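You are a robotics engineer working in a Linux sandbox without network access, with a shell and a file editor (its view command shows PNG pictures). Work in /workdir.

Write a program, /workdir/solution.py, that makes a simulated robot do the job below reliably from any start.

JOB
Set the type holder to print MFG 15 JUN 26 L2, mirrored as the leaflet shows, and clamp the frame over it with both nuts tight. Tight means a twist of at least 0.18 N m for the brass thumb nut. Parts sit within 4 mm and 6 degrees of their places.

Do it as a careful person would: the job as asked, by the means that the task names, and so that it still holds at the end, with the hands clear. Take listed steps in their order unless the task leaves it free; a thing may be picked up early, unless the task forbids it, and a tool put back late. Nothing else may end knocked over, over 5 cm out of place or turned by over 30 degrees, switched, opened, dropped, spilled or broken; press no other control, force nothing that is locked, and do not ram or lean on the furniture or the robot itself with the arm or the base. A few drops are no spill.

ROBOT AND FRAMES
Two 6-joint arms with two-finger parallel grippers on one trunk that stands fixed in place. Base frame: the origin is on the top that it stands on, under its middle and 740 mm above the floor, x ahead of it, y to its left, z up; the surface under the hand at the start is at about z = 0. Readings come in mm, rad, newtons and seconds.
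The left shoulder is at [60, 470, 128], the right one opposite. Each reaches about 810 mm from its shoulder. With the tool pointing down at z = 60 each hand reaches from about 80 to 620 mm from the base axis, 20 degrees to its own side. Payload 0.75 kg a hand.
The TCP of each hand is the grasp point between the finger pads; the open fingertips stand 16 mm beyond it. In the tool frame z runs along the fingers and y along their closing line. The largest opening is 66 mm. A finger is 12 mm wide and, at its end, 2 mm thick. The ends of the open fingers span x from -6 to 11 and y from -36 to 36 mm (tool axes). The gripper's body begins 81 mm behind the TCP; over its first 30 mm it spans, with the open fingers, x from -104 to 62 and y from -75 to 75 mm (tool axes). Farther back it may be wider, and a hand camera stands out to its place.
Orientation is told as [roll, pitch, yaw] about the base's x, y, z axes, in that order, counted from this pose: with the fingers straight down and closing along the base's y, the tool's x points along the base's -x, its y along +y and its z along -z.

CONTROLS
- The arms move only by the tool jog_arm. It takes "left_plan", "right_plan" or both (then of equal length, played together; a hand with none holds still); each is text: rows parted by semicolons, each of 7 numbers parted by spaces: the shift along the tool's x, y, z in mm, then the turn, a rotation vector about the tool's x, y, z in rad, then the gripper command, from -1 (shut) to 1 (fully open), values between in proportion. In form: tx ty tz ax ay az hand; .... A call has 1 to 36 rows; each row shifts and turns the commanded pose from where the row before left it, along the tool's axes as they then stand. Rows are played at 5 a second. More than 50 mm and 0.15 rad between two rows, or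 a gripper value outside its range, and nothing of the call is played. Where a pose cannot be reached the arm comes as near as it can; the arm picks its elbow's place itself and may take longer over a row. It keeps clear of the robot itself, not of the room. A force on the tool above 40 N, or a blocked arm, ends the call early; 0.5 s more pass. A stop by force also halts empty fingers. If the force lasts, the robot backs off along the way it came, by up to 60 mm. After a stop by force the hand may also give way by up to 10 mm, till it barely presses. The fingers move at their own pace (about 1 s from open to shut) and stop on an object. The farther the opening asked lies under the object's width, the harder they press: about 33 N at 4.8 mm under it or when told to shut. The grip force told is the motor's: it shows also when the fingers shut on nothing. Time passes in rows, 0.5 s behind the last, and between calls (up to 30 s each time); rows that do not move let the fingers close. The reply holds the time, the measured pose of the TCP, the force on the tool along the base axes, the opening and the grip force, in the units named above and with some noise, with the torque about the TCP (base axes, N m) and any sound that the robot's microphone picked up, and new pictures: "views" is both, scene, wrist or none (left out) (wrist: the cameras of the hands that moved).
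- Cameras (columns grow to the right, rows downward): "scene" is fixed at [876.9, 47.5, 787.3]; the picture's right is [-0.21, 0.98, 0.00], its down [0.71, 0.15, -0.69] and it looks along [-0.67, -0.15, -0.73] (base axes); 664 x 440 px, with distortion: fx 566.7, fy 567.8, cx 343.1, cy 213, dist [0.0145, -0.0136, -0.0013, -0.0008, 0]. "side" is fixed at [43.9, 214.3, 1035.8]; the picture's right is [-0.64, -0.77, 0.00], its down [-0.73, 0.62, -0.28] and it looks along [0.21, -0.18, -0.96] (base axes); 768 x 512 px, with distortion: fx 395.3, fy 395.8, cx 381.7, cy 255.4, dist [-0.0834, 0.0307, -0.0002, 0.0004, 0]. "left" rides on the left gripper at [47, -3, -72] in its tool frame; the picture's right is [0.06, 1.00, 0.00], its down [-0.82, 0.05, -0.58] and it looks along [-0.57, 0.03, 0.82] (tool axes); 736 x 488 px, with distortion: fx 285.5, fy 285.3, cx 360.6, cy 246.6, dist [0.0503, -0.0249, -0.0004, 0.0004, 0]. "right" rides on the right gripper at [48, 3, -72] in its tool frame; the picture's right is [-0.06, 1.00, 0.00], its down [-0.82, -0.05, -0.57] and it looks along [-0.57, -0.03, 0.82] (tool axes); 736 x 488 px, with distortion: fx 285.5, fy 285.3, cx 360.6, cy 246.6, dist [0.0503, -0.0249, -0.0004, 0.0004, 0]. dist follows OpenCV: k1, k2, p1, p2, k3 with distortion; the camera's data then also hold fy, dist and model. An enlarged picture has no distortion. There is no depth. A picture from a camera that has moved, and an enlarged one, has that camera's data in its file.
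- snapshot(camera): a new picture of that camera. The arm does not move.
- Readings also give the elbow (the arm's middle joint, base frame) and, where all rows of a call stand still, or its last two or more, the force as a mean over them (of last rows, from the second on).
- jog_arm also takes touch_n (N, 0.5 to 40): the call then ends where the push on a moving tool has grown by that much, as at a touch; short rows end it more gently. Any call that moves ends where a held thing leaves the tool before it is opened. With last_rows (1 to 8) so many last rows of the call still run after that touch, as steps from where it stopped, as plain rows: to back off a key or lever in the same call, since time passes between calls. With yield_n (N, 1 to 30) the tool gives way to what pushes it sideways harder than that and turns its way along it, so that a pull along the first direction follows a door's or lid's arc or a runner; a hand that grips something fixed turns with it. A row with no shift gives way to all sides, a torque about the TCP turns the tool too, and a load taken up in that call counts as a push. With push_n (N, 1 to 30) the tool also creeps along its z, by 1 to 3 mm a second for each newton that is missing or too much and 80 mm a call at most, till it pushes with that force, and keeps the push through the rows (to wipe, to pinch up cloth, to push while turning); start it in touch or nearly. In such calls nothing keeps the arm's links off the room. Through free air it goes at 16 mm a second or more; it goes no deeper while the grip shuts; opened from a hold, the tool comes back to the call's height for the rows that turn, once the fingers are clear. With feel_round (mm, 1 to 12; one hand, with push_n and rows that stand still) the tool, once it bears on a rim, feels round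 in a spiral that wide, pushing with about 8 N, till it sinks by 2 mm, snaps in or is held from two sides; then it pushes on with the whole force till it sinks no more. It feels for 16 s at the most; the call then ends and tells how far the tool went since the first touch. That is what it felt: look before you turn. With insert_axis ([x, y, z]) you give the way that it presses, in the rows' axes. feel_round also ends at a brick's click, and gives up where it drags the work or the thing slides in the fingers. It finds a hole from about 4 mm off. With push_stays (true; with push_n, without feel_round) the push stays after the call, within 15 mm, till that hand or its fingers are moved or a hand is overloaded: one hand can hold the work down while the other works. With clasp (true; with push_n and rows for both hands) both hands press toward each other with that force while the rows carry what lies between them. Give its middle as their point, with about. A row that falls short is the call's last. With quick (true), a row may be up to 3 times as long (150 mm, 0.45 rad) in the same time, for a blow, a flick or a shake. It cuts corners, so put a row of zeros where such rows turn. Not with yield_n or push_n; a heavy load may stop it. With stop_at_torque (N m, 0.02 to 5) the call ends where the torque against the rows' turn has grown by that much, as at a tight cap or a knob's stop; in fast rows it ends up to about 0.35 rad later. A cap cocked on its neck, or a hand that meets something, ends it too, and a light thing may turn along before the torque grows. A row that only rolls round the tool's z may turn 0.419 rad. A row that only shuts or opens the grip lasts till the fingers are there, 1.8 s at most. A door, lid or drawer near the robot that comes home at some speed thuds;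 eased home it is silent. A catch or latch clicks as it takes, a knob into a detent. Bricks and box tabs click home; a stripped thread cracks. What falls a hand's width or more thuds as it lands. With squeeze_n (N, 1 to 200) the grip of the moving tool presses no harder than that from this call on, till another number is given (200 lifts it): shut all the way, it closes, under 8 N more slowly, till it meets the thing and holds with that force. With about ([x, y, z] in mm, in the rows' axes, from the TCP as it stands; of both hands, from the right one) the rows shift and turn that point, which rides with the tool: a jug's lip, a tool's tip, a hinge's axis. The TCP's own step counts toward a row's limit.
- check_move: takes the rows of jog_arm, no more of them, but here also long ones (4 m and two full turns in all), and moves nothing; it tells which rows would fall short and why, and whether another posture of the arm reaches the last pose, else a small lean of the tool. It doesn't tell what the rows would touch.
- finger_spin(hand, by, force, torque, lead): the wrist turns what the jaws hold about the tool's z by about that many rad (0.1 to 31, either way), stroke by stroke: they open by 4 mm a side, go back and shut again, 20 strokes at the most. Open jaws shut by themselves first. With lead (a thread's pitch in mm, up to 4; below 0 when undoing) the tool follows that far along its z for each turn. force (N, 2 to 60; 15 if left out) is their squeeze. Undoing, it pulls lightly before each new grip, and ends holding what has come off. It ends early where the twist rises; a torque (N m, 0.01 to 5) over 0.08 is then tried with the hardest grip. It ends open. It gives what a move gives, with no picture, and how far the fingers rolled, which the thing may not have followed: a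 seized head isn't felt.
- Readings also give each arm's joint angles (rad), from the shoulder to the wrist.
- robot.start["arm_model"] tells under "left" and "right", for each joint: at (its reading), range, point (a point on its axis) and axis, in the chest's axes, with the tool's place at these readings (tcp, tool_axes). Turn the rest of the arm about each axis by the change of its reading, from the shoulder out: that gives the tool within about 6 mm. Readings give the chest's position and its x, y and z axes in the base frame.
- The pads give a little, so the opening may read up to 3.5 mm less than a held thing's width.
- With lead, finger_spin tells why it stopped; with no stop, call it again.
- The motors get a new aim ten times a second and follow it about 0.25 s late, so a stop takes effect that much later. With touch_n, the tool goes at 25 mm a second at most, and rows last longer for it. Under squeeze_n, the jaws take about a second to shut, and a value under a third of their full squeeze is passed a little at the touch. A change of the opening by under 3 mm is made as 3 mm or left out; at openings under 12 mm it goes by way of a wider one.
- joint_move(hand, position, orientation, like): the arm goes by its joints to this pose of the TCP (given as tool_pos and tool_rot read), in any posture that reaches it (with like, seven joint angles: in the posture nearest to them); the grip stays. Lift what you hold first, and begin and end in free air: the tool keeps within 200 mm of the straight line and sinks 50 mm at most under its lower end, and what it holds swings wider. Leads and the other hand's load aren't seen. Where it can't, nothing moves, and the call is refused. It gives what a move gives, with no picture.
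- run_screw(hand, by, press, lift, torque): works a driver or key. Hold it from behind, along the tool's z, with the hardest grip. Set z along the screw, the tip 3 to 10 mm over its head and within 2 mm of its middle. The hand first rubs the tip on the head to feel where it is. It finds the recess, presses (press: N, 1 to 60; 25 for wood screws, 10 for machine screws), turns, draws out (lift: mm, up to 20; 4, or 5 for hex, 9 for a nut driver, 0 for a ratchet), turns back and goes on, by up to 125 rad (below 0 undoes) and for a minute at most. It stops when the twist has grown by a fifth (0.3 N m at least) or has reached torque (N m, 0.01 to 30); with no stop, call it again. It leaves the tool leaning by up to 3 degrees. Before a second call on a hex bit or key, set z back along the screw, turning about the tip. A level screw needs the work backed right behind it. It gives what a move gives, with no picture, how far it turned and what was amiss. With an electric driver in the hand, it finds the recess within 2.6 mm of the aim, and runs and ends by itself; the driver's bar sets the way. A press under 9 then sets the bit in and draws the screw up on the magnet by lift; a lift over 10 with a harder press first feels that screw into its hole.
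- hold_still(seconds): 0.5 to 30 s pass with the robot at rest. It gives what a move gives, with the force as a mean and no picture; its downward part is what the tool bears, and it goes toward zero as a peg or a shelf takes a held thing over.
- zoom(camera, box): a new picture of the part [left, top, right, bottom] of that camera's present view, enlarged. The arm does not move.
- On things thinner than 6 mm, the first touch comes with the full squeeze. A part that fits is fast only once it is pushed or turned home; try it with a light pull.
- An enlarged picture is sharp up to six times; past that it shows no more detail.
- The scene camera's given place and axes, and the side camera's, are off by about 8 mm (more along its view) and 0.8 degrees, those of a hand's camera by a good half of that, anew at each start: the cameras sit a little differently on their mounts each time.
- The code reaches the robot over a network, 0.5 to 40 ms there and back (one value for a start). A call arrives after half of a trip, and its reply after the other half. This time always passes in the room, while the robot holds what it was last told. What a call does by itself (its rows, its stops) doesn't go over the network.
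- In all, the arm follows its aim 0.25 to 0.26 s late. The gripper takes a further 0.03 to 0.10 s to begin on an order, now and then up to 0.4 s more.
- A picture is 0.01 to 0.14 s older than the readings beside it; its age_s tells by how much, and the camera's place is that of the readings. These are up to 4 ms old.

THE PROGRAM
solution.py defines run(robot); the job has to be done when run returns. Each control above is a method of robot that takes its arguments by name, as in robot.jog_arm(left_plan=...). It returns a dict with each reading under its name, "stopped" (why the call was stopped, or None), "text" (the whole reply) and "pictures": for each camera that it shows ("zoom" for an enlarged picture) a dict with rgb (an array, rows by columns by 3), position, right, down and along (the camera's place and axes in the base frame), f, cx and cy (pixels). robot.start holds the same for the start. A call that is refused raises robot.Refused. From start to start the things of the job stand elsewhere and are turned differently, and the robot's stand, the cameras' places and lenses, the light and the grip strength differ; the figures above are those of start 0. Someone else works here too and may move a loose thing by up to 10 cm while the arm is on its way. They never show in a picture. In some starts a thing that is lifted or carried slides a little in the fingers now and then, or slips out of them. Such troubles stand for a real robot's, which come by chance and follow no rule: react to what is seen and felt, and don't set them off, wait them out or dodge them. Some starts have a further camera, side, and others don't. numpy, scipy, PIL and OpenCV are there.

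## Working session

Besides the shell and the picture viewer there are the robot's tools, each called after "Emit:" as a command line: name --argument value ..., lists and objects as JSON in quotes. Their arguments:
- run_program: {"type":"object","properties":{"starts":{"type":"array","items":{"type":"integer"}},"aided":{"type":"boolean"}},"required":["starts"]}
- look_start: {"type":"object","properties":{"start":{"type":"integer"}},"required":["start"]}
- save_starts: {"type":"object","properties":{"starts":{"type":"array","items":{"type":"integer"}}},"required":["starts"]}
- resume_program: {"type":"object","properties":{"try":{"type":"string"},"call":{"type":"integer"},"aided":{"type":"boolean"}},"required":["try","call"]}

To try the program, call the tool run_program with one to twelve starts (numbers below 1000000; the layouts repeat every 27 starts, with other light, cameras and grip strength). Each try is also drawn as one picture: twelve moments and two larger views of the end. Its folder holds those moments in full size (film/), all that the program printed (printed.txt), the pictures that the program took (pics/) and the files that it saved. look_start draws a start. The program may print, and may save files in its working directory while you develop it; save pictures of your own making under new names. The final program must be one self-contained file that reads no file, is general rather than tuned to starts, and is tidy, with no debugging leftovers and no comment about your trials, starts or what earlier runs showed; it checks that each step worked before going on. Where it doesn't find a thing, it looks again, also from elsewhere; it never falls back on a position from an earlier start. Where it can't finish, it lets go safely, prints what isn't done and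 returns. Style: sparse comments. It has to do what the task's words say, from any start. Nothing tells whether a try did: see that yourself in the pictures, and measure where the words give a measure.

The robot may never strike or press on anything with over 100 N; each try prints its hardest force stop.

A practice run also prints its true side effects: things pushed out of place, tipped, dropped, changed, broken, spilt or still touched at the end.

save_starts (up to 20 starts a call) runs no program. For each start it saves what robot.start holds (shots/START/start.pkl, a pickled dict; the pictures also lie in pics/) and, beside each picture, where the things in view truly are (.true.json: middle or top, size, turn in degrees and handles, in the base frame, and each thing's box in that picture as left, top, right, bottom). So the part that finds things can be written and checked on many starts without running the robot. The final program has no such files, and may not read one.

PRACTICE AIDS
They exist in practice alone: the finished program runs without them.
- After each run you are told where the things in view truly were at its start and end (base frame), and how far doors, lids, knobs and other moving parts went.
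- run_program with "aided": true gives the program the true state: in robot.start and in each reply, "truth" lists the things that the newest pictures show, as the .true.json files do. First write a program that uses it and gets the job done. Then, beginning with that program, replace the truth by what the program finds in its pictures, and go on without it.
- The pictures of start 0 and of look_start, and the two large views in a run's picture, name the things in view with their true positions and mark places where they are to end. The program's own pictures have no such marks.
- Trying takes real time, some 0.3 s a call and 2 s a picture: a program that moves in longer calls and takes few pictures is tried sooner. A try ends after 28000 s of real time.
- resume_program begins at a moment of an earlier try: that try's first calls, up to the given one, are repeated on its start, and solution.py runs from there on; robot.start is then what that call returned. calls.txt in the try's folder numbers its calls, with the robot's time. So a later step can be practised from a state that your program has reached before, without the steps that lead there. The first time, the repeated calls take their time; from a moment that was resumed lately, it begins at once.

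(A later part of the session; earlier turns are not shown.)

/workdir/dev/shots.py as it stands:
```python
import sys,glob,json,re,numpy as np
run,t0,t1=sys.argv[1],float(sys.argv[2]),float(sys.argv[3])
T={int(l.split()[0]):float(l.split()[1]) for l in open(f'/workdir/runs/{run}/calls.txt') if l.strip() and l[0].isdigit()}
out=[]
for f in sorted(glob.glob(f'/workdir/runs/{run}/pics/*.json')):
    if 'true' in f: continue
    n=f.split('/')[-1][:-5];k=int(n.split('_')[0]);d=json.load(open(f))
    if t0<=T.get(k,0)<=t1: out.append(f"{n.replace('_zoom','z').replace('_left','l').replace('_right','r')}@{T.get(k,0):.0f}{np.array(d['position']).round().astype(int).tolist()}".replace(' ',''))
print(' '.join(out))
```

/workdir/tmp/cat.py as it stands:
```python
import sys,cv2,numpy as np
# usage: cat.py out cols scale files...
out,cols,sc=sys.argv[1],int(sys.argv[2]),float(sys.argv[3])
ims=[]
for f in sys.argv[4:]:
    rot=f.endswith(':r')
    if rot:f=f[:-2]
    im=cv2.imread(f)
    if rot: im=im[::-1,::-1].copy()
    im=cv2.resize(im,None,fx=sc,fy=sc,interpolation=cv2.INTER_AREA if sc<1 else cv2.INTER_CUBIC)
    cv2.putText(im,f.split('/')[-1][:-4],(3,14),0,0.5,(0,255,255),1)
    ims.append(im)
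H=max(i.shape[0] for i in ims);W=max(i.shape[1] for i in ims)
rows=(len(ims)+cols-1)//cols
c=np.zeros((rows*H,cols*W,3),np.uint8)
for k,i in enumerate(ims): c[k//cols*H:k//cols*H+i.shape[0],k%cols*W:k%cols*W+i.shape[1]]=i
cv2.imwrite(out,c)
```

```bash
cd /workdir && cat src/50_bench.py && sed -n 1,60p src/30_models.py | cut -c1-200
```

```text
class Bench:
    """The two arms and what is known of the holder."""

    PARKS = {"left": pointing((250, 330, 240), -0.6), "right": pointing((250, -340, 240), 0.6)}

    def __init__(self, robot):
        self.robot = robot
        self.left, self.right = Arm(robot, "left"), Arm(robot, "right")
        self.holder = None
        self.row = []
        self.rng, self.setbacks, self.problem = np.random.default_rng(0), 0, None

    def prepare(self):
        for arm in (self.right, self.left):
            arm.calibrate(Picture(self.robot.start["pictures"][arm.side]))
            self.travel(arm, self.PARKS[arm.side] @ flat(0, 0, 0, 0.1 * (self.setbacks % 4)), 150, within=30)
            if arm.mount_score < 0.9:
                arm.calibrate(Picture(self.robot.snapshot(camera=arm.side)["pictures"][arm.side]))
            if arm.mount_score < 0.7:
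                raise Trouble(f"the {arm.side} camera doesn't show its fingers")
        self.locate_holder()

    def park(self, arm):
        self.travel(arm, self.PARKS[arm.side], 150, within=30)

    def withdraw(self):
        self.free_hands()
        self.park(self.left)
        self.park(self.right)

    def other(self, arm):
        return self.left if arm is self.right else self.right

    def clear_for(self, arm):
        idle = self.other(arm)
        if norm((idle.pose - self.PARKS[idle.side])[:3, 3]) > 50:
            self.park(idle)

    @staticmethod
    def way(arm, T, height):
        """The stops on the way to T, round the mast and with the TCP at least this high."""
        a, b = arm.pose[:2, 3], T[:2, 3]
        if norm(b - a) < 20 and norm(rotvec(inv(T) @ arm.pose)) < 0.3:
            return [T]
        up, down = ([shifted(P, Z * (height - P[2, 3]))] * int(P[2, 3] < height - 2) for P in (arm.pose, T))
        nearest = min(np.linspace(a, b, 20), key=norm)
        if norm(nearest) < min(norm(a), norm(b), 145) - 15:
            up.append(pose((*165 * unit(nearest), max(arm.pose[2, 3], height)), arm.pose[:3, :3]))
        return up + down + [T]

    def travel(self, arm, T, height, within=3.0, step=30.0):
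        arm.rebase()
        arm.move(*self.way(arm, T, height), step=step)
        if norm((T - arm.pose)[:3, 3]) > within:
            arm.settle(T, within, 3)

    def can_take(self, arm, grasp, height, bend=0.8):
        """Whether the arm can come down to this grasp, with room to spare towards its base."""
        inward = 14 * unit((arm.chain.shoulder - grasp[:3, 3]) * (1, 1, 0)) - 6 * Z
        return (arm.reaches(grasp, shifted(grasp, Z * 60), bend=bend)
                and arm.can_go(*self.way(arm, shifted(grasp, Z * 60), height), shifted(grasp, inward)))

    @staticmethod
    def take(arm, grasp, thing, lift=14):
        """Comes down to the grasp, shuts the fingers on the thing and lifts it a little."""
        arm.settle(shifted(grasp, Z * 9), 1.5, 2, step=10)
        unloaded = max(arm.force[2], 3)
        for _ in range(3):
            arm.settle(grasp, 1.3, 1, step=6)
            short = (arm.pose - grasp)[2, 3]
            if short > 1.3 and arm.force[2] > unloaded + 7:
                arm.move(shifted(grasp, Z * short), step=3)
                break
        if norm((grasp - arm.pose)[:3, 3] / (3, 3, 7)) > 1:
            raise Trouble("the fingers didn't get to their place")
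        arm.held = inv(arm.pose) @ thing
        arm.held[1, 3] = 0
        arm.grip(0)
        if lift:
            arm.origin = arm.as_read(thing)
            arm.move(shifted(grasp, Z * lift), step=6)

    def put_down(self, arm, grasp, height):
        """Sets the load down with the hand at this pose. Gives the pose in which it was left."""
        self.travel(arm, shifted(grasp, Z * 18), height, step=25)
        if not arm.lower(40):
            raise Trouble("the table wasn't felt")
        landed = arm.load
        arm.grip(arm.opened)
        arm.rise(50)
        return landed

    def free_hands(self):
        """Puts back what a hand still carries, lets go of anything else and lifts the hands."""
        for arm in (self.left, self.right):
            if arm.origin is not None:
                self.put_down(arm, arm.as_true(arm.origin) @ inv(arm.held), 110)
            elif arm.opening == 0:
                arm.grip(arm.opened)
            if arm.pose[2, 3] < 120:
                arm.rise(130 - arm.pose[2, 3])
            if arm.opening < 36:
                arm.grip(36)

    @staticmethod
    def viewpoint(arm, x, y, z):
        """The upright pose nearest to this place that the arm reaches with ease."""
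        inward = unit((arm.chain.shoulder - (x, y, z)) * (1, 1, 0))
        poses = (pointing((x, y, z) + shift * inward, 0) for shift in (*range(0, 200, 15), *range(-20, -160, -20)))
        return next((T for T in poses if arm.reaches(T, bend=0.7)), pointing((x, y, z), 0))

    def overview(self, arm, x, y, z=240):
        self.clear_for(arm)
        x, y = (x, y) + self.rng.uniform(-20, 20, 2) * (self.setbacks > 0)
        self.travel(arm, self.viewpoint(arm, x, y, z), 150, within=20)
        return self.look_past_holder(arm)

    def clearance(self, T, opening, wall=np.inf):
        """How far the hand stays from the holder and the mast, and its body from what leans back from x = wall."""
        points = carry(T, hand_points(opening))
        local = abs(carry(inv(self.holder), points))
        local[:, 2] = points[:, 2]
        gaps = [local - size for size in LEDGES] + [abs(local - STUD_AT * X) - (NUT_RADIUS, NUT_RADIUS, 52)]
        holder = np.linalg.norm(np.maximum(gaps, 0), axis=2).min()
        mast = (np.linalg.norm(points[:, :2], axis=1) - np.where(points[:, 2] < 75, 48, 28)).min()
        body = points[hand_points(opening)[:, 2] < -80]
        return min(holder, mast, (wall + 0.7 * body[:, 2] - body[:, 0]).min())

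    @staticmethod
    def wall(picture, T):
        """The x from which on something tall, such as the leaflet, may stand near this place."""
        green, seen = picture.from_above(picture.tint(GREEN), 0, 0.25)
        light, _ = picture.from_above(picture.soft.min(2), 0, 0.25)
        pale = seen & (green < 0.05) & (light > np.median(light[green > 0.1]))
        cells = np.argwhere(cv2.morphologyEx(pale.astype(np.uint8), cv2.MORPH_OPEN, np.ones((7, 7))))[:, ::-1] * 4.0 + TABLE_LOW
        near = cells[(abs(cells[:, 1] - T[1, 3]) < 130) & (cells[:, 0] > 320), 0]
        return max(near.min(initial=min(T[0, 3] + 35, 400)), 330)

    @staticmethod
    def bare_spots(picture, room):
        """Places on the table with so much bare top around them."""
        green, _ = picture.from_above(greenness(picture), 0, 0.5)
        bare = cv2.morphologyEx((green > 0.08).astype(np.uint8), cv2.MORPH_CLOSE, np.ones((2, 2)))
        distance = 2 * cv2.distanceTransform(np.pad(bare, 1), cv2.DIST_L2, 5)[1:-1, 1:-1]
        return np.argwhere(distance[::5, ::5] > room)[:, ::-1] * 10.0 + TABLE_LOW

    def fixed_pictures(self):
        for camera in ("scene", "side"):
            if camera in self.robot.start["pictures"]:
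                yield Picture(self.robot.snapshot(camera=camera)["pictures"][camera])

    def locate_holder(self):
        """Takes the holder's yaw from a fixed camera and its place from the left hand's."""
        arm = self.left
        rough = next(filter(None, map(find_holder, self.fixed_pictures())), None)
        middle = rough.pose[:2, 3] if rough else np.array([240.0, -20.0])
        for aside in ((0, 40), (-50, 60), (60, 60)):
            self.travel(arm, self.viewpoint(arm, *(middle + aside), 200), 200, within=15)
            fit = find_holder(arm.look(), 0.05)
            if fit:
                break
        else:
            raise Trouble("the holder wasn't found")
        level = levelling(fit.pose[:3, 2]) @ fit.pose[:3, :3]
        yaw = yaw_of(rough.pose if rough else level)
        reach = rot(Z * yaw) @ fit.pose[:3, :3].T @ (fit.pose - arm.pose)[:3, 3]
        self.holder = flat(*(arm.pose[:3, 3] + reach)[:2], HOLDER_TOP, yaw)
        arm.correct(self.holder @ inv(fit.pose))

    def above_holder(self, arm):
        self.clear_for(arm)
        x, y = self.holder[:2, 3]
        self.travel(arm, self.viewpoint(arm, x, y + 0.1 * arm.chain.shoulder[1], 190), 150, within=20)

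    def take_bearings(self, arm):
        """Corrects an arm's readings by a look at the holder from well above."""
        self.above_holder(arm)
        self.sight_holder(arm, 12)

    def in_holder(self, u, v=0.0, z=0.0):
        return self.holder @ pose((u, v, z))

    def beside_holder(self, T, size=(126, 36)):
        return bool((abs(carry(inv(self.holder), T[:3, 3])[:2]) > size).any())

    def look_past_holder(self, arm, *zoom):
        picture = arm.look(*zoom)
        picture.free = picture.without(carry(self.holder, block(-126, 126, -40, 40, -36, -28)),
                                       carry(self.holder, block(-126, 126, -22, 22, -28, 18)), grow=0)
        return picture

    def look_past_studs(self, arm, *zoom):
        picture = arm.look(*zoom)
        tops = product((-STUD_AT, STUD_AT), [0], (FRAME_THICKNESS + NUT_HEIGHT, STUD_HEIGHT + NUT_HEIGHT))
        picture.free = picture.without(*(carry(self.in_holder(*top), nut_corners()) for top in tops))
        return picture

    def row_bodies(self):
        return [carry(self.in_holder(u, 0, -SLOT_DEPTH), sort_corners(name)) for name, u in self.row]

    def sight_holder(self, arm, spread, *bodies, model=None, least=0.5):
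        """Corrects the arm's readings by a look at the holder; bodies hide parts of it."""
        picture = arm.look()
        turn = 0.004 + spread / 300
        free = picture.without(*bodies, *([] if model else self.row_bodies()))
        fit = Fit(picture, model or holder_edges, self.holder, [spread, spread, spread, turn, turn, turn],
                  carry(inv(self.holder), arm.pose[:3, 3]), free).search()
        if fit.score < least or fit.count < 40:
            raise Trouble("the holder wasn't seen clearly")
        arm.correct(self.holder @ inv(fit.pose))
        picture.camera = arm.pose @ arm.mount
        return picture

    def read_line(self, arm):
        """Measures where the sorts stand in the slot."""
        picture = arm.look(self.holder[:3, 3], 200)
        seen = Fit(picture, holder_edges, self.holder, [2, 2, 2, 0.01, 0.01, 0.01], free=picture.without(*self.row_bodies()))
        seen = seen.search(2).pose
        for k, (name, u) in enumerate(self.row):
            fit = Fit(picture, lambda eye: glyph_edges(eye, name), seen @ pose((u, 0, -SLOT_DEPTH)),
                      [1.5, 0.6, 0.2, 0.003, 0.003, 0.02], (0, 0, SORT_HEIGHT)).search(2)
            if fit.score < 0.4:
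                raise Trouble(f"{name} isn't seen in the line")
            self.row[k] = name, u + fit.change[0]


HOLDER_TOP, SLOT_DEPTH, SLOT_END, SLOT_SIDE, STUD_AT, STUD_HEIGHT = 36.0, 12.0, 79.35, 11.45, 112.0, 14.0
FRAME_THICKNESS, FRAME_RESTING = 5.0, 19.0
NUT_RADIUS, NUT_HEIGHT = 13.0, 11.0
CASE_FLOOR, SORT_HEIGHT, SHOULDER, FOOT_HEIGHT, FOOT_SIDE, BODY_SIDE, BEVEL = 4.0, 30.0, 28.0, 12.0, 11.0, 8.5, 0.8
# The holder's base, the frame and the line on it, each as half its length, half its width and its top's level.
LEDGES = [(126, 40, 8), (126, 22, HOLDER_TOP + FRAME_THICKNESS), (SLOT_END, 9, HOLDER_TOP - SLOT_DEPTH + SORT_HEIGHT)]
FINGERTIP = np.array([3.7, 0, 16.0])

LINE = ["MFG", "1", "5", "JUN", "2", "6", "L", "2"]

# The faces as seen from above, in tenths of a mm; each outline has the raised part on its right.
GLYPHS = {
    "MFG": "142,-67 142,17 139,22 107,-21 73,26 72,-66 52,-66 52,63 71,63 108,15 144,63 162,64 162,-66; 4,-67 4,-8 "
           "-40,-9 -40,13 4,13 4,42 -40,42 -40,64 25,64 26,-66; -137,-68 -164,-59 -164,1 -121,1 -121,-21 -142,-21 "
           "-142,-40 -132,-45 -114,-46 -91,-36 -80,-19 -77,-2 -79,15 -92,33 -112,42 -131,42 -162,30 -162,54 -128,66 "
           "-94,61 -73,46 -60,25 -55,-1 -60,-28 -74,-49 -94,-63 -121,-69",
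    "JUN": "-131,-36 -130,64 -114,64 -114,4 -111,-4 -51,65 -37,65 -37,-36 -54,-36 -54,35 -116,-35; 6,-34 -5,-26 "
           "-14,-13 -17,3 -16,65 1,64 1,-7 14,-18 32,-20 45,-15 53,-5 53,65 70,65 70,1 66,-16 56,-29 31,-37; 108,-67 "
           "98,-58 92,-45 91,65 109,65 109,-38 113,-48 128,-51 126,-68",
    "JUL": "-114,-36 -114,-19 -71,-19 -71,65 -53,65 -53,-35; -10,-34 -20,-27 -30,-13 -33,2 -32,65 -15,64 -15,-6 "
           "-1,-18 17,-20 30,-15 37,-5 37,65 54,65 54,3 51,-14 40,-28 16,-38; 89,-67 76,-47 76,58 77,64 93,65 93,-36 "
           "96,-48 113,-52 110,-68",
    "EXP": "83,-68 83,-46 139,-45 139,-12 86,-12 87,10 138,11 138,43 84,42 85,65 162,65 162,-68; -66,-68 -9,0 -63,65 "
           "-32,65 7,19 45,64 74,65 21,1 80,-68 47,-68 6,-17 -37,-68; -101,-68 -101,-14 -137,-11 -151,-4 -161,10 "
           "-163,25 -160,40 -153,53 -135,64 -78,65 -77,-68; -101,9 -102,43 -121,43 -134,40 -139,30 -136,17 -126,10",
    "1": "-12,-69 -12,64 11,65 11,-68",
    "2": "-42,-68 -42,-45 1,-44 -22,-13 -32,9 -34,24 -29,46 -11,62 13,65 28,60 39,53 39,21 23,37 9,42 -7,37 -12,19 "
         "-3,-4 41,-63 43,-67",
    "3": "2,-68 -20,-63 -34,-43 -36,-18 -24,3 -31,15 -34,30 -30,46 -23,55 -10,62 10,65 31,60 31,37 27,36 9,42 -4,40"
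         " -10,35 -10,21 1,13 14,12 14,-10 -5,-12 -12,-21 -13,-32 -7,-40 3,-45 18,-43 34,-35 34,-59 19,-66",
    "5": "-19,-64 -34,-45 -39,-26 -35,-7 -24,9 7,20 6,44 -33,43 -32,65 28,65 28,-5 -4,-6 -13,-15 -16,-27 -10,-38 "
         "9,-46 38,-36 38,-59 9,-69",
    "6": "-23,-64 -37,-46 -40,-28 -38,-13 -29,1 -15,9 9,11 -1,27 -25,47 -12,65 9,48 26,27 37,3 39,-21 36,-39 28,-54"
         " 15,-63 -5,-67; 3,-45 13,-38 17,-29 16,-16 -1,-11 -15,-16 -19,-31 -10,-43",
    "7": "15,-67 -44,65 43,65 43,41 -4,41 -8,41 36,-58",
    "L": "-41,-68 -41,-46 16,-45 17,64 40,65 39,-67",
}


def loop(points):
    return list(zip(points, points[1:] + points[:1]))


def rectangle(x0, x1, y0, y1, z):
    return loop([(x0, y0, z), (x1, y0, z), (x1, y1, z), (x0, y1, z)])


def arc(x, y, z, radius, middle=0.0, half=np.pi, pieces=16):
    """Short tangents to a level circle."""
    angles = middle + half * ((2 * np.arange(pieces) + 1) / pieces - 1)
    out = np.stack([np.cos(angles), np.sin(angles), 0 * angles], 1)
    along = np.cross(Z, out) * radius * 0.1
    return list(zip((x, y, z) + radius * out - along, (x, y, z) + radius * out + along))


def cylinder(eye, x, y, bottom, top, radius, pieces=8, rim=False):
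    """The outline of an upright cylinder, and if asked the whole rim of its top."""
    towards = np.arctan2(eye[1] - y, eye[0] - x)
```

```bash
cd /workdir && python3 dev/shots.py 093_start190 330 405 2>&1 | cut -c1-160 | tail -n 50; sed -n 290,345p runs/093_start190/calls.txt | tr '\n' ';'; cat src/90_run.py; cat dev/resume.py
```

```text
283z@330[58,368,112] 285z@332[248,96,166] 286l@333[248,96,166] 290l@337[242,96,139] 307l@365[233,92,163] 308z@365[233,92,163] 311r@369[184,-90,256] 312z@369[184
290 337.1 s jog_arm;291 338.4 s jog_arm;292 338.4 s snapshot;293 344.2 s jog_arm;294 344.2 s snapshot;295 345.6 s jog_arm;296 349.9 s jog_arm;297 350.8 s jog_arm;298 352.0 s jog_arm;299 353.1 s jog_arm;300 354.2 s jog_arm;301 355.3 s jog_arm;302 356.2 s jog_arm;303 357.4 s jog_arm;304 359.1 s jog_arm;305 360.8 s jog_arm;306 364.7 s jog_arm;307 364.7 s snapshot;308 364.9 s zoom;309 365.2 s snapshot;310 365.6 s snapshot;311 369.0 s jog_arm;312 369.0 s snapshot;313 369.1 s snapshot;314 369.6 s check_move;315 373.3 s jog_arm;316 373.3 s snapshot;317 374.7 s jog_arm;318 375.6 s jog_arm;319 375.6 s snapshot;320 376.8 s jog_arm;321 377.9 s jog_arm;322 379.6 s jog_arm;323 380.9 s jog_arm;324 380.9 s snapshot;325 386.9 s jog_arm;326 386.9 s snapshot;327 387.2 s snapshot;328 388.6 s jog_arm;329 388.6 s snapshot;330 390.9 s jog_arm;331 392.6 s jog_arm;332 394.3 s jog_arm;333 398.0 s jog_arm;334 398.0 s snapshot;335 398.2 s zoom;336 398.5 s snapshot;337 398.9 s snapshot;338 401.3 s jog_arm;339 401.3 s snapshot;340 401.3 s snapshot;341 403.7 s jog_arm;342 403.7 s snapshot;343 403.9 s zoom;344 404.3 s snapshot;345 404.7 s snapshot;

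def persist(bench, step, tries=12):
    """Repeats a step till it works. Tells whether it did."""
    for bench.setbacks in range(tries):
        try:
            if bench.problem:
                bench.free_hands()
            step()
            bench.problem = None
            return True
        except Exception as error:
            bench.problem = error
    return False


def run(robot):
    bench = Bench(robot)
    compositor, framer, fitter = Compositor(bench), Framer(bench), Fitter(bench)
    steps = [("finding the holder", bench.prepare),
             *((f"setting {name}", partial(compositor.step, k)) for k, name in enumerate(LINE)),
             ("laying the frame", framer.fit_frame)]
    nuts = [(f"tightening the {arm.side} nut", partial(fitter.fasten, arm, u))
            for arm, u in ((bench.right, STUD_AT), (bench.left, -STUD_AT))]
    for k, (_, step) in enumerate(steps):
        if not persist(bench, step):
            print(f"Stopped: {bench.problem}. Not done: {', '.join(name for name, _ in steps[k:] + nuts)}.")
            break
    else:
        for name, step in nuts:
            if not persist(bench, step):
                print(f"Not done: {name}: {bench.problem}.")
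    if not persist(bench, bench.withdraw):
        print(f"The hands may not be clear: {bench.problem}.")
import pickle,os,re
class Wrap:
    def __init__(s,robot):
        s._r=robot;n=int(re.search(r'start(\d+)',os.getcwd()).group(1))
        s.start=dict(pickle.load(open(f'/workdir/shots/{n if n<40 else n%27}/start.pkl','rb')))
        s.start.update({k:v for k,v in robot.hold_still(seconds=0.5).items() if k.startswith(('left_','right_'))})
    def __getattr__(s,k): return getattr(s._r,k)
def resumed(robot):
    w=Wrap(robot);b=Bench(w)
    for a in (b.left,b.right):
        width=a.width;a.width=66;a.calibrate(Picture(w.start['pictures'][a.side]));a.width=width
    return b
def keep(b):
    pickle.dump((b.holder,b.row,[(a.offset,a.lean,a.mount) for a in(b.left,b.right)]),open('state.pkl','wb'))
def restore(b,path):
    b.holder,b.row,arms=pickle.load(open(path,'rb'))
    for a,(a_o,a_l,a_m) in zip((b.left,b.right),arms): a.offset,a.lean,a.mount=a_o,a_l,a_m
```

```bash
cd /workdir && cat src/55_fallen.py && grep -n -A16 "^def frame_edges\|^def frame_bars\|^def hand_points" src/*.py | cut -d- -f3- | cut -c1-170; grep -n -A22 "^def find_frame\|^def find_fallen_frame\|^def best_frame" src/35_find.py | cut -c1-170
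```

```text
class Righter:
    """Stands up what has fallen over, by quarter turns."""

    LEANS, CARRY = (-0.62, 0.82), 100.0

    def __init__(self, bench, arm):
        self.bench, self.arm = bench, arm

    @staticmethod
    def hold(point, yaw=0.0, tilt=0.0):
        return pointing(point, yaw, tilt) @ pose(-FINGERTIP)

    def rescue(self, lies, spots, floor=2.0):
        """Takes a closer look at the spots and stands up the first thing that lies so. Gives where it then is."""
        for k, spot in enumerate(spots):
            if 20 < spot[0] < WORK_DEPTH and all(norm(spot - other) > 12 for other in spots[:k]):
                self.bench.overview(self.arm, *spot[:2], floor + 128)
                picture = self.bench.look_past_studs(self.arm, spot, 120)
                fits = [(Fit(picture, lie.model, flat(*spot[:2], floor, yaw), [6, 6, 5, 0.03, 0.03, 0.13]).search(2), lie)
                        for lie in lies for yaw in np.arange(12) * np.pi / 6]
                for fit, lie in sorted(fits, key=lambda found: -found[0].score):
                    if fit.score > 0.7 and fit.count > 35 and abs(fit.change[2] - 2) < 12:
                        T = flat(*fit.pose[:3, 3], yaw_of(fit.pose))
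                        grip = self.best_grip(T, lie, picture)
                        if grip is not None:
                            return self.stand_up(T, lie, *grip)
        return None

    def best_grip(self, T, lie, picture):
        """The hold that leaves the most room for the fingers and the width that it takes, if there is one."""
        bench, taken, grips = self.bench, pale(picture).astype(np.float32), []
        for tilt, lift, turns in product((0, -0.2, 0.2, -0.4, 0.4), (0, 3), range(4) if lie.length else (0, 2)):
            width, point = (lie.length, Z * lie.point[2]) if turns % 2 else (lie.width, lie.point)
            hold = self.hold(point + Z * lift, turns * np.pi / 2, tilt)
            landing = [(x, side * (width / 2 + y), 10) for x in (-3, 4, 10) for y in (8, 13, 18) for side in (-1, 1)]
            crowding = picture.sample(picture.pixels(carry(T @ hold, landing)), taken).mean()
            chance = bench.rng.uniform(0, 0.15) * bench.setbacks
            grips.append((crowding + abs(tilt) + lift / 5 + 0.03 * (turns % 2) + chance, hold, width))
        return next(((hold, width) for _, hold, width in sorted(grips, key=lambda grip: grip[0])
                     if bench.clearance(T @ hold, width + 14, 400) > 0 and bench.can_take(self.arm, T @ hold, self.CARRY)), None)

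    def stand_up(self, T, lie, hold, width):
        """Carries the thing to a bare spot and tumbles it there."""
        self.grab(T, lie.model, hold, width)
        ground = self.ground(hold, self.LEANS if lie.length else ())
        self.bench.put_down(self.arm, ground @ inv(self.arm.held), self.CARRY)
        if lie.length:
            self.tumble(ground, lie)
        return ground

    def turn_nut_over(self):
        """Sets the held nut down and turns it over by way of its rim."""
        ground = self.ground(self.hold(Z * 2.5))
        self.bench.put_down(self.arm, ground @ self.hold(Z * 2.5), self.CARRY)
        self.tumble(ground, NUT_FLAT)
        self.tumble(ground @ pose(-8 * X), NUT_ON_RIM)

    def ground(self, hold, leans=LEANS):
        """A level pose on bare table with room for the hand to come down with this hold and to lean so."""
        arm, bench, y = self.arm, self.bench, self.arm.chain.shoulder[1] / 2
        holds = [hold] + [self.hold(Z * 6, 0, tilt) for tilt in leans]
        lowest = [-25 * Y, 25 * Y] + [carry(T, (x, 0, -81)) for T, x in zip(holds[1:], (-104, 62))]
        spots = np.empty((0, 2))
        for view in (y, 1.7 * y, 0.3 * y):
            spots = np.unique(np.vstack([spots, *(bench.bare_spots(bench.overview(arm, x, view), 30) for x in (130, 330))]), axis=0)
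            for spot in spots[np.argsort(np.linalg.norm(spots - (200, y), axis=1))][::2]:
                near = spots[abs(spots[:, 1] - spot[1]) < 130]
                wall = np.clip(min(near[near[:, 1] == strip, 0].max() for strip in set(near[:, 1])) + 30, 400, 460)
                for yaw in arm.easy_yaw + np.arange(12) * np.pi / 6:
                    T = flat(*spot, 0, yaw)
                    if (np.linalg.norm(carry(T, lowest)[:, None, :2] - spots, axis=2).min(1).max() < 12
                            and all(bench.clearance(grasp, 44, wall) > 10 for grasp in T @ holds)
                            and arm.reaches(*T @ holds, bend=0.85) and arm.can_go(shifted(T @ hold, Z * 90), *T @ holds)):
                        return T
        raise Trouble("there is no room to set a fallen part down")

    def grab(self, T, model, hold, width):
        arm = self.arm
        arm.opening = width + 14
        for height, spread in ((55, 10), (28, 2)):
            self.bench.travel(arm, shifted(T @ hold, Z * height), 90, height / 10)
            fit = Fit(arm.look(carry(T, Z * 8), 110), model, T, [spread, spread, spread / 2 + 1, 0.03, 0.03, 0.1]).search()
            if fit.score < 0.45:
                raise Trouble("a fallen part wasn't seen clearly")
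            T = flat(*fit.pose[:3, 3], yaw_of(fit.pose))
        self.bench.take(arm, T @ hold, T)
        if not -4 < arm.width - width < 6:
            raise Trouble("a fallen part isn't in the fingers")

    def tumble(self, T, lie):
        """Turns the thing's x upwards: takes it with the hand leaning one way and sets it down leaning the other."""
        self.grab(T, lie.model, self.hold(lie.point, 0, self.LEANS[0]), lie.width)
        self.bench.put_down(self.arm, T @ self.hold(Z * 15, 0, self.LEANS[1]), 45)
src/30_models.py:111:def frame_edges(eye):
    """The origin is the middle of the frame's top."""
    edges = rectangle(-126, 126, -20, 20, 0) + rectangle(-80.5, 80.5, -9.35, 9.35, 0)
    for side in (-1, 1):
        edges += arc(side * STUD_AT, 0, 0, 3.8, pieces=8)
        if side * eye[1] > 20 + 0.1 * eye[2]:
            edges.append(((-126, side * 20, -4.8), (126, side * 20, -4.8)))
    return edges


src/30_models.py:121:def frame_bars():
    return [block(*x, *y, -FRAME_THICKNESS, 0) for x, y in (((-126, 126), (-20, -9.3)), ((-126, 126), (9.3, 20)),
                                                            ((-126, -80.5), (-20, 20)), ((80.5, 126), (-20, 20)))]


def finger_edges(opening):
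    """The fingers' outline as the hand's camera sees it; the origin is the TCP."""
    edges = np.array([[(8.8, 0, 16), (-1.3, 0, 16)], [(-0.5, -0.3, 16.3), (-13.2, 3, -21.3)],
                      [(9, 0.7, 16.4), (12.3, 7.7, -0.2)]]) + (0, opening / 2, 0)
    return lambda eye: np.vstack([edges, edges * (1, -1, 1)])


def finger_corners(opening, side):
    corners = np.array([(8.8, 0, 16), (-1.3, 0, 16), (-7.8, 0, -24), (8.8, 1.2, 16), (11, 10.3, 0), (14.5, 25, -24),
                        (16, 40, -34), (10, 70, -34), (-15, 0, -72), (-15, 70, -72)])
    return (corners + (0, opening / 2, 0)) * (1, side, 1)


src/30_models.py:139:def hand_points(opening):
    """Points on the outside of the fingers and of the gripper's body."""
    fingers = [(x, side * (opening / 2 + out), z) for z, out in ((16, 2), (8, 7), (0, 11), (-12, 18), (-24, 25), (-36, 42))
               for x in (-7, 3, 12) for side in (-1, 1)]
    return np.array(fingers + [(x, y, -81) for x in (-104, -50, 0, 62) for y in (-75, 0, 75)])


def box_outline(eye, low, high, bevel):
    """The outline of a box with rounded edges."""
    edges = []
    for a, b, c in ((0, 1, 2), (1, 2, 0), (2, 0, 1)):
        for signs in ((-1, -1), (-1, 1), (1, -1), (1, 1)):
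            corner = np.where(np.array(signs) > 0, high[[b, c]], low[[b, c]])
            sight = (eye[[b, c]] - corner) * signs
            if sight[0] * sight[1] < 0:
                ends = np.zeros((2, 3))
                ends[:, [b, c]] = corner + bevel * (unit(abs(sight[::-1])) - 1) * signs
172:def find_frame(picture, slack=0.015):
173-    return find_bar(picture, frame_edges, FRAME_RESTING, 40, False, slack)
174-
175-
176:def best_frame(picture, guesses, spread, least):
177-    """The best fit of the frame from these guesses that is dark all over its top."""
178-    dark, found = picture.soft.mean(2) / top_brightness(picture), []
179-    top = [(x, y, 0) for x in range(-120, 121, 15) for y in (-17, -12.5, 12.5, 17)]
180-    for guess in guesses:
181-        fit = Fit(picture, frame_edges, guess, spread).search(3)
182-        spots = picture.pixels(carry(fit.pose, top))
183-        spots = spots[picture.shows(spots)]
184-        if fit.score > least and len(spots) > 30 and (picture.sample(spots, dark) < 0.8).mean() > 0.85:
185-            found.append(fit)
186-    return max(found, key=lambda fit: fit.score, default=None)
187-
188-
189:def find_fallen_frame(picture):
190-    """The best fit of a frame that lies on the table or leans on something."""
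191-    guesses = [guess @ pose(turn=rot(Y * pitch)) for z, pitch in ((FRAME_THICKNESS, 0), (25, -0.15), (25, 0.15), (50, 0))
192-               for guess in find_bars(picture, z, 40, False, 2) if guess[0, 3] < WORK_DEPTH]
193-    fit = best_frame(picture, guesses, [12, 7, 8, 0.08, 0.05, 0.05], 0.7)
194-    return fit if fit and fit.count > 150 and abs(fit.pose[2, 1]) < 0.4 else None
```

```bash
cd /workdir && cat src/40_arm.py; ls runs/093_start190/pics | tail -n 75 | head -n 30 | tr '\n' ' '; ls dev
```

```text
class Trouble(Exception):
    """A step did not work."""


class OutOfReach(Trouble):
    pass


def pointing(place, yaw, tilt=0.0):
    """A tool pose with the fingers down; a positive tilt leans the hand to its camera's side."""
    return pose(place, rot(Z * yaw) @ FINGERS_DOWN @ rot(-Y * tilt))


def between(a, b, share, turn):
    return pose(a[:3, 3] + (b[:3, 3] - a[:3, 3]) * share, rot(turn * share) @ a[:3, :3])


class Chain:
    """An arm's kinematics."""

    JOINTS = [0, 1, 3, 4, 5, 6]

    def __init__(self, model, chest):
        self.zero = np.array(model["at"])[self.JOINTS]
        self.low, self.high = np.array(model["range"])[self.JOINTS].T
        self.points = carry(chest, np.array(model["point"])[self.JOINTS])
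        self.axes = unit(np.array(model["axis"])[self.JOINTS]) @ chest[:3, :3].T
        self.tool = chest @ pose(model["tcp"], upright(model["tool_axes"]))
        self.shoulder = self.points[1]
        self.roll_sense = np.sign(self.axes[5] @ self.tool[:3, 2])

    def links(self, joints):
        T, out = np.eye(4), []
        for point, axis, angle in zip(self.points, self.axes, joints - self.zero):
            turn = rot(axis * angle)
            T = T @ pose(point - turn @ point, turn)
            out.append(T)
        return np.array(out)

    def forward(self, joints):
        return self.links(joints)[-1] @ self.tool

    def solve(self, T, joints):
        for _ in range(40):
            links = self.links(joints)
            now = links[-1] @ self.tool
            axes = np.einsum("kij,kj->ki", links[:, :3, :3], self.axes)
            points = np.einsum("kij,kj->ki", links[:, :3, :3], self.points) + links[:, :3, 3]
            J = np.hstack([np.cross(axes, now[:3, 3] - points) / 300, axes]).T
            miss = np.r_[(T[:3, 3] - now[:3, 3]) / 300, rotvec(T[:3, :3] @ now[:3, :3].T)]
            if abs(miss).max() < 2e-5:
                return joints
            step = np.linalg.solve(J.T @ J + 1e-6 * np.eye(6), J.T @ miss)
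            joints = joints + step * min(1, 0.35 / abs(step).max())
        return None

    def guess(self, T):
        """Joint angles from which solve finds the usual posture for this pose."""
        out = T[:3, 3] - 200 * T[:3, 2] - self.shoulder
        home = self.tool[:3, 3] - self.shoulder
        swing = wrap(np.arctan2(out[1], out[0]) - np.arctan2(home[1], home[0])) * np.sign(self.axes[0, 2])
        joints = np.array([self.zero[0] + swing, 0.3, 1.4, 0, 1.4, 0])
        now = self.forward(joints)
        joints[5] = wrap(np.arctan2(T[:3, 0] @ now[:3, 1], T[:3, 0] @ now[:3, 0]) * self.roll_sense)
        return joints

    def wound(self, joints):
        """How far the wrist is turned clockwise from the middle of its range."""
        return joints[5] * self.roll_sense

    def room(self, joints):
        """How far the nearest joint is from its end."""
        if joints is None:
            return -1.0
        return min((joints - self.low - [0, 0, 0.1, 0, 0, 0]).min(), (self.high - joints).min())


class Arm:
    """One arm, moved in true poses: it makes up for its joints' friction and its readings' error."""

    def __init__(self, robot, side):
        start = robot.start
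        self.robot, self.side = robot, side
        self.chain = Chain(start["arm_model"][side], pose(start["chest position"], upright(start["chest axes"])))
        self.easy_yaw = -np.sign(self.chain.shoulder[1]) * np.pi / 2
        self.offset, self.lean = np.zeros(3), np.eye(3)
        self.told_mount = inv(self.chain.tool) @ Picture(start["pictures"][side]).told
        self.mount, self.mount_score = self.told_mount, 0.0
        self.note(start)
        self.opening = self.opened = min(self.width, 66.0)
        self.held = self.origin = None
        self.restart()

    def note(self, reply):
        turn = Rotation.from_euler("xyz", reply[self.side + "_tool_rot"]).as_matrix() @ FINGERS_DOWN
        self.reply, self.reading = reply, pose(reply[self.side + "_tool_pos"], turn)
        self.joints = np.array(reply[self.side + "_joint angles"])[Chain.JOINTS]
        self.width = reply[self.side + "_grip_width"]
        self.force = np.array(reply[self.side + "_force"])

    @property
    def pose(self):
        return self.as_true(self.reading)

    def as_true(self, T):
        return pose(T[:3, 3] + self.offset, self.lean @ T[:3, :3])

    def as_read(self, T):
        return pose(T[:3, 3] - self.offset, self.lean.T @ T[:3, :3])

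    def correct(self, error):
        """Takes it that the hand truly is at error @ pose."""
        true = error @ self.pose
        self.offset, self.lean = true[:3, 3] - self.reading[:3, 3], true[:3, :3] @ self.reading[:3, :3].T

    def level_by(self, T, point=(0, 0, 0)):
        """Corrects the readings by a thing that is seen at T and is known to be level. Gives its pose."""
        pivot = carry(T, point)
        error = pose(pivot, levelling(T[:3, 2])) @ pose(-pivot)
        self.correct(error)
        return error @ T

    def joints_for(self, T):
        return self.chain.solve(self.as_read(T), self.chain.guess(self.as_read(T)))

    def reaches(self, *poses, bend=0.6):
        """Whether the arm gets to these poses with its elbow bent by at least that much."""
        return all(self.chain.room(joints) > 0.04 and joints[2] > bend for joints in map(self.joints_for, poses))

    def present(self):
        joints = self.chain.solve(self.reading, self.joints)
        return self.joints if joints is None else joints

    def friction(self, joints):
        """How far each joint trails its command; at the shoulder that grows with the load."""
        out = norm((self.chain.forward(joints)[:3, 3] - self.chain.shoulder)[:2]) / 550
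        return np.array([4.5, 3 + 9.5 * out ** 1.5, 6.5, 2.5, 1, 3]) * 1e-3

    def restart(self):
        """For when the robot has put the command back to where the arm stands."""
        self.goal = self.driven = self.present()
        self.sag, self.play = np.zeros(6), np.zeros(6)

    def rebase(self):
        """For when the hand is free: what it trails its goal by is taken as sag."""
        now = self.present()
        self.sag, self.goal, self.driven = self.sag + self.driven - now, now, now

    def command(self):
        return self.chain.forward(self.driven + self.sag + self.play)

    def row(self, before, after):
        change = inv(before) @ after
        return " ".join(f"{v:.5f}" for v in (*change[:3, 3], *rotvec(change), self.opening / 33 - 1))

    def can_go(self, *stops):
        """Whether the arm gets through these poses without meeting the robot."""
        try:
            path = self.path(stops, 40.0)
        except OutOfReach:
            return False
        poses = [self.chain.forward(joints) for joints in [self.goal] + path[::-(len(path) // 12 + 1)][::-1]]
        plan = ";".join(self.row(a, b) for a, b in zip(poses, poses[1:]))
        return "short" not in self.robot.check_move(**{self.side + "_plan": plan})["text"]

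    def path(self, stops, step):
        joints, out = self.goal, []
        for stop in stops:
            a, b = self.chain.forward(joints), self.as_read(stop)
            turn = rotvec(b[:3, :3] @ a[:3, :3].T)
            for turn in (turn, turn - 2 * np.pi * unit(turn))[:1 + (norm(turn) > 1)]:
                rows = int(max(norm(b[:3, 3] - a[:3, 3]) / step, norm(turn) / min(step / 150, 0.133))) + 1
                shares = np.arange(1, rows + 1) / rows
                if rows > 3:
                    shares = np.r_[shares[0] / 3, shares[:-1], 1 - shares[0] / 3, 1]
                leg = [joints]
                for share in shares:
                    leg.append(self.chain.solve(between(a, b, share, turn), leg[-1]))
                    if self.chain.room(leg[-1]) < min(0.0, self.chain.room(joints)):
                        break
                else:
                    break
            else:
                raise OutOfReach(f"the {self.side} hand can't reach {np.round(stop[:3, 3])}")
            out, joints = out + leg[1:], leg[-1]
        return out

    def move(self, *stops, step=30.0, rest=1, opening=None, **options):
        """Goes on from the last goal through these poses. With options, a stop is no trouble and is told."""
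        if opening is not None:
            self.opened, self.opening = self.opening or self.opened, opening
        path, rows = self.path(stops, step), []
        for joints in path + [path[-1] if path else self.goal] * rest:
            before, change = self.command(), joints - self.driven
            moves = (abs(change) > 1.5e-3) | (change * self.play > 0)
            self.play = np.where(moves, np.sign(change) * self.friction(joints), self.play)
            self.goal, self.driven = joints, np.where(moves, joints, self.driven)
            after = self.command()
            turn = rotvec(after[:3, :3] @ before[:3, :3].T)
            poses = [before, between(before, after, 0.5, turn), after] if norm(turn) > 0.148 else [before, after]
            rows += [self.row(a, b) for a, b in zip(poses, poses[1:])]
        stop = ""
        for first in range(0, len(rows), 36):
            plan = {self.side + "_plan": ";".join(rows[first:first + 36])}
            self.note(self.robot.jog_arm(**plan, views="none", **options))
            stop = self.reply["stopped"] or ("short of its goal" if "short by" in self.reply["text"] else "")
            if "left the tool" in stop or self.width < 5:
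                stop, self.origin = stop or ("" if self.origin is None else "nothing is held"), None
            if stop:
                self.restart()
                if not options:
                    raise Trouble(f"the {self.side} hand: {stop}")
                break
        return stop

    def spin(self, place, point, angle, wobble=0.0, **options):
        """Turns the upright hand clockwise about its point, which stays at place or circles round it."""
        yaw = yaw_of(self.lean @ self.chain.forward(self.goal)[:3, :3] @ FINGERS_DOWN)
        shares = np.linspace(0, 1, int(abs(angle) / 0.13) + 2)[1:]
        circle = [wobble * np.sin(np.pi * s) ** 2 * rot(Z * 8 * np.pi * s)[0] for s in shares]
        return self.move(*(pointing(place + off, yaw - angle * s) @ pose(-point) for s, off in zip(shares, circle)),
                         step=20, **options)

    def settle(self, T, within=1.0, tries=5, step=30.0):
        """Moves through free air to T and corrects till it is there."""
        for _ in range(tries):
            miss = inv(T) @ self.pose
            if norm(miss[:3, 3]) < within and norm(rotvec(miss)) < 0.012 * max(within, 0.7):
                return
            self.rebase()
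            self.move(T, step=step)

    def lower(self, most):
        """Goes straight down till the hand bears on something, and eases off. Tells whether it does."""
        self.rebase()
        start = self.pose
        self.move(shifted(start, -Z * 5), step=3)
        unloaded = max(self.force[2], 3)
        for depth in np.arange(10, most + 5, 5):
            before = self.pose[2, 3]
            self.move(shifted(start, -Z * depth), step=3)
            if before - self.pose[2, 3] < 2.5 or self.force[2] > unloaded + 8:
                self.move(shifted(start, Z * (self.pose[2, 3] - start[2, 3] - 1)), step=3)
                return True
        return False

    def grip(self, opening):
        self.origin = None
        self.move(opening=opening, rest=2)
        return self.width

    def rise(self, by):
        self.rebase()
        self.move(shifted(self.pose, Z * by / 3), shifted(self.pose, Z * by), step=12)

    def look(self, point=None, span=0.0):
        """A picture from the hand's camera; with a point, an enlarged one of span mm around it."""
        if point is None:
            data = self.robot.snapshot(camera=self.side)["pictures"][self.side]
        else:
            wide = Picture(self.robot.start["pictures"][self.side], self.pose @ self.mount)
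            size = np.array([wide.w, wide.h]) * np.clip(span * wide.scale(point) / wide.h, 1 / 6, 1)
            corner = np.clip(wide.pixels(point) - size / 2, 0, (wide.w, wide.h) - size)
            data = self.robot.zoom(camera=self.side, box=[int(v) for v in (*corner, *(corner + size))])
            data = data["pictures"]["zoom"]
        picture = Picture(data)
        self.reading = picture.told @ inv(self.told_mount)
        picture.camera = self.pose @ self.mount
        picture.whole = picture.free
        picture.free = picture.without(*(carry(self.pose, finger_corners(self.width, side)) for side in (-1, 1)),
                                       grow=int(picture.K[0, 0] / 90))
        return picture

    def measure_load(self, picture, model, spread, pivot=(0, 0, 0)):
        """Fits the held thing, which may have slid and swung between the fingers. Gives the fit's score."""
        def fit(slide, swing):
            guess = pose(FINGERTIP + slide * Z, rot(Y * swing)) @ pose(-FINGERTIP) @ self.held
            return Fit(picture, model, self.pose @ guess, spread, pivot).search(3)

        still = fit(0, 0)
        slid = max((fit(slide, swing) for slide in (1, 5) for swing in (-0.2, 0, 0.2)), key=lambda fit: fit.score)
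        best = slid if slid.score > still.score + 0.15 else still
        if best.score > 0.4:
            self.held = inv(self.pose) @ best.pose
        return best.score

    @property
    def load(self):
        return self.pose @ self.held

    def calibrate(self, picture):
        """Finds the camera's true place on the hand from the fingers in its picture, and keeps the best fit."""
        picture.camera = self.told_mount
        fits = [Fit(picture, finger_edges(self.width), pose(Z * z), [5, 4, 3, 0.01, 0.01, 0.01]).search(3)
                for z in (-10, -5, 0, 5, 10)]
        best = max(fits, key=lambda fit: fit.score)
        best = Fit(picture, best.model, pose(best.pose[:3, 3]), [5, 5, 5, 0.01, 0.01, 0.01]).refine()
        if best.score > self.mount_score:
            self.mount, self.mount_score = inv(best.pose) @ self.told_mount, best.score
403_right.png 404_right.json 404_right.png 406_right.json 406_right.png 407_zoom.json 407_zoom.png 408_scene.json 408_scene.png 409_side.json 409_side.png 411_right.json 411_right.png 412_right.json 412_right.png 414_right.json 414_right.png 415_zoom.json 415_zoom.png 416_scene.json 416_scene.png 417_side.json 417_side.png 419_right.json 419_right.png 420_right.json 420_right.png 422_right.json 422_right.png 423_zoom.json build.py
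callat.py
d1.py
d2.py
debug.py
e1.py
e2.py
e3.py
e4.py
e5.py
e6.py
e7.py
e8.py
e9.py
f1.py
f2.py
f3.py
gaps.py
j1.py
k1.py
lg.sh
lib.py
m1.py
m2.py
m3.py
m4.py
m5.py
m6.py
m7.py
map.py
meas.py
n1.py
n2.py
n3.py
r1.py
resume.py
s1.py
s2.py
s3.py
s4.py
shots.py
sub.py
t0.py
t1.py
t10.py
t11.py
t12.py
t13.py
t2.py
t3.py
t4.py
t5.py
t6.py
t7.py
t8.py
t9.py
t_f1.py
t_flip.py
t_load.py
t_load2.py
t_load3.py
t_ly.py
t_rim.py
tight.py
w1.py
w2.py
w3.py
w4.py
w5.py
x0.py
```

```bash
cd /workdir && ls runs/093_start190/pics | grep png | awk -F_ '$1>=322 && $1<=348' | tr '\n' ' '; P=runs/093_start190/pics; python3 tmp/cat.py tmp/a.png 3 0.7 $(ls $P/*_right.png | awk -F/ '{split($NF,a,"_"); if (a[1]>=325 && a[1]<=345) print}' | head -n 9); cat dev/t13.py; cat dev/debug.py | head -50
```

```text
322_right.png 329_right.png 332_right.png 346_right.png 347_zoom.png 348_scene.png def run(robot):
    n=int(re.search(r'start(\d+)',os.getcwd()).group(1))
    b=resumed(robot);restore(b,f'/workdir/runs/091_start{n}/state8.pkl');f=Fitter(b);f.turned[b.right]=30
    print(persist(b,partial(f.fasten,b.left,-STUD_AT)),persist(b,b.withdraw))
import pickle,os,sys,time
np.set_printoptions(precision=1,suppress=True,linewidth=200)
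os.makedirs('ov',exist_ok=True);_log=open('log.txt','w',buffering=1);_n=[0];_B=[];_M=[]
def log(*a): print(*a,file=_log)
def _where():
    f=sys._getframe(2);out=[]
    while f and len(out)<2:
        if f.f_code.co_name not in('_move','_search','search','<lambda>','<listcomp>','_grip','grip','measure'):out.append(f.f_code.co_name)
        f=f.f_back
    return '<'.join(out)
def _pp(T): return f'{T[:3,3]} {np.degrees(rotvec(T))}'
_om=Arm.move
def _move(self,*stops,**k):
    q0=self.present();err=None
    try: stop=_om(self,*stops,**k)
    except OutOfReach: raise
    except Trouble as e: stop,err=str(e),e
    ok=not stop;goal=self.chain.forward(self.goal)
    miss=self.reading[:3,3]-goal[:3,3];r=np.degrees(rotvec(self.reading[:3,:3]@goal[:3,:3].T))
    log(f"{self.reply['clock']:.0f} {self.side[0]} {_where()} at{self.pose[:3,3]} miss{miss}{r} F{self.force} w{self.width} g{self.reply[self.side+'_finger_force']:.0f}",'' if ok else 'STOP '+str(self.reply['stopped'])[:110]+f" M{self.reply[self.side+'_moment']}",*[l for l in self.reply['text'].split('\n') if not l.startswith(('left_','right_','chest','clock','left joints','right joints'))])
    if not ok and not k.get('stop_at_torque'): print(f"{self.reply['clock']:.0f} {_where()} {str(self.reply['stopped']).split(':')[-1][:40] if 'left the' not in str(self.reply['stopped']) else 'SLIP'} {self.pose[:3,3].round()}")
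    if err: raise err
    return stop
Arm.move=_move
_os=Fit.search
def _search(self,*a,**k):
    _os(self,*a,**k);p=self.picture;_n[0]+=1;w=_where()
    if not w.startswith(('calibrate','find_sorts')) and not (w.startswith('rescue<') and self.score<0.65) and not (w.startswith('fit<') and sys._getframe(1).f_locals.get('slide')):
        im=p.rgb[:,:,::-1].copy();im[self.free==0]//=2
        try:
            for q in self.points(self.change,600)[1]: cv2.circle(im,(int(q[0]*16),int(q[1]*16)),14,(255,0,255),-1,cv2.LINE_AA,4)
        except Exception: pass
        cv2.imwrite(f'ov/{_n[0]:03d}.jpg',im,[1,88])
        log(f"   fit{_n[0]} {w} s{self.score:.2f} n{self.count} d{self.change[:3]}{np.degrees(self.change[3:])} e{self.error[:3]}",'H:'+_pp(inv(_B[0].holder)@self.pose) if _B and _B[0].holder is not None and 'sight' not in w else '')
    return self
Fit.search=_search
_ob=Bench.__init__
def _bi(self,r): _ob(self,r);_B.append(self)
Bench.__init__=_bi
_ot=Trouble.__init__
def _ti(self,*a): _ot(self,*a);log('!!',*a)
Trouble.__init__=_ti
import traceback
_op=persist
def persist(bench,step,tries=12):
    def wrapped():
        log('##',getattr(step,'func',step).__name__,getattr(step,'args',[''])[-1])
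        try: step()
        except Exception as e:
            print(f"{max(bench.left.reply['clock'],bench.right.reply['clock']):.0f} {type(e).__name__ if not isinstance(e,Trouble) else ''} {str(e)[:60] if 'left the tool' not in str(e) else ''}")
```

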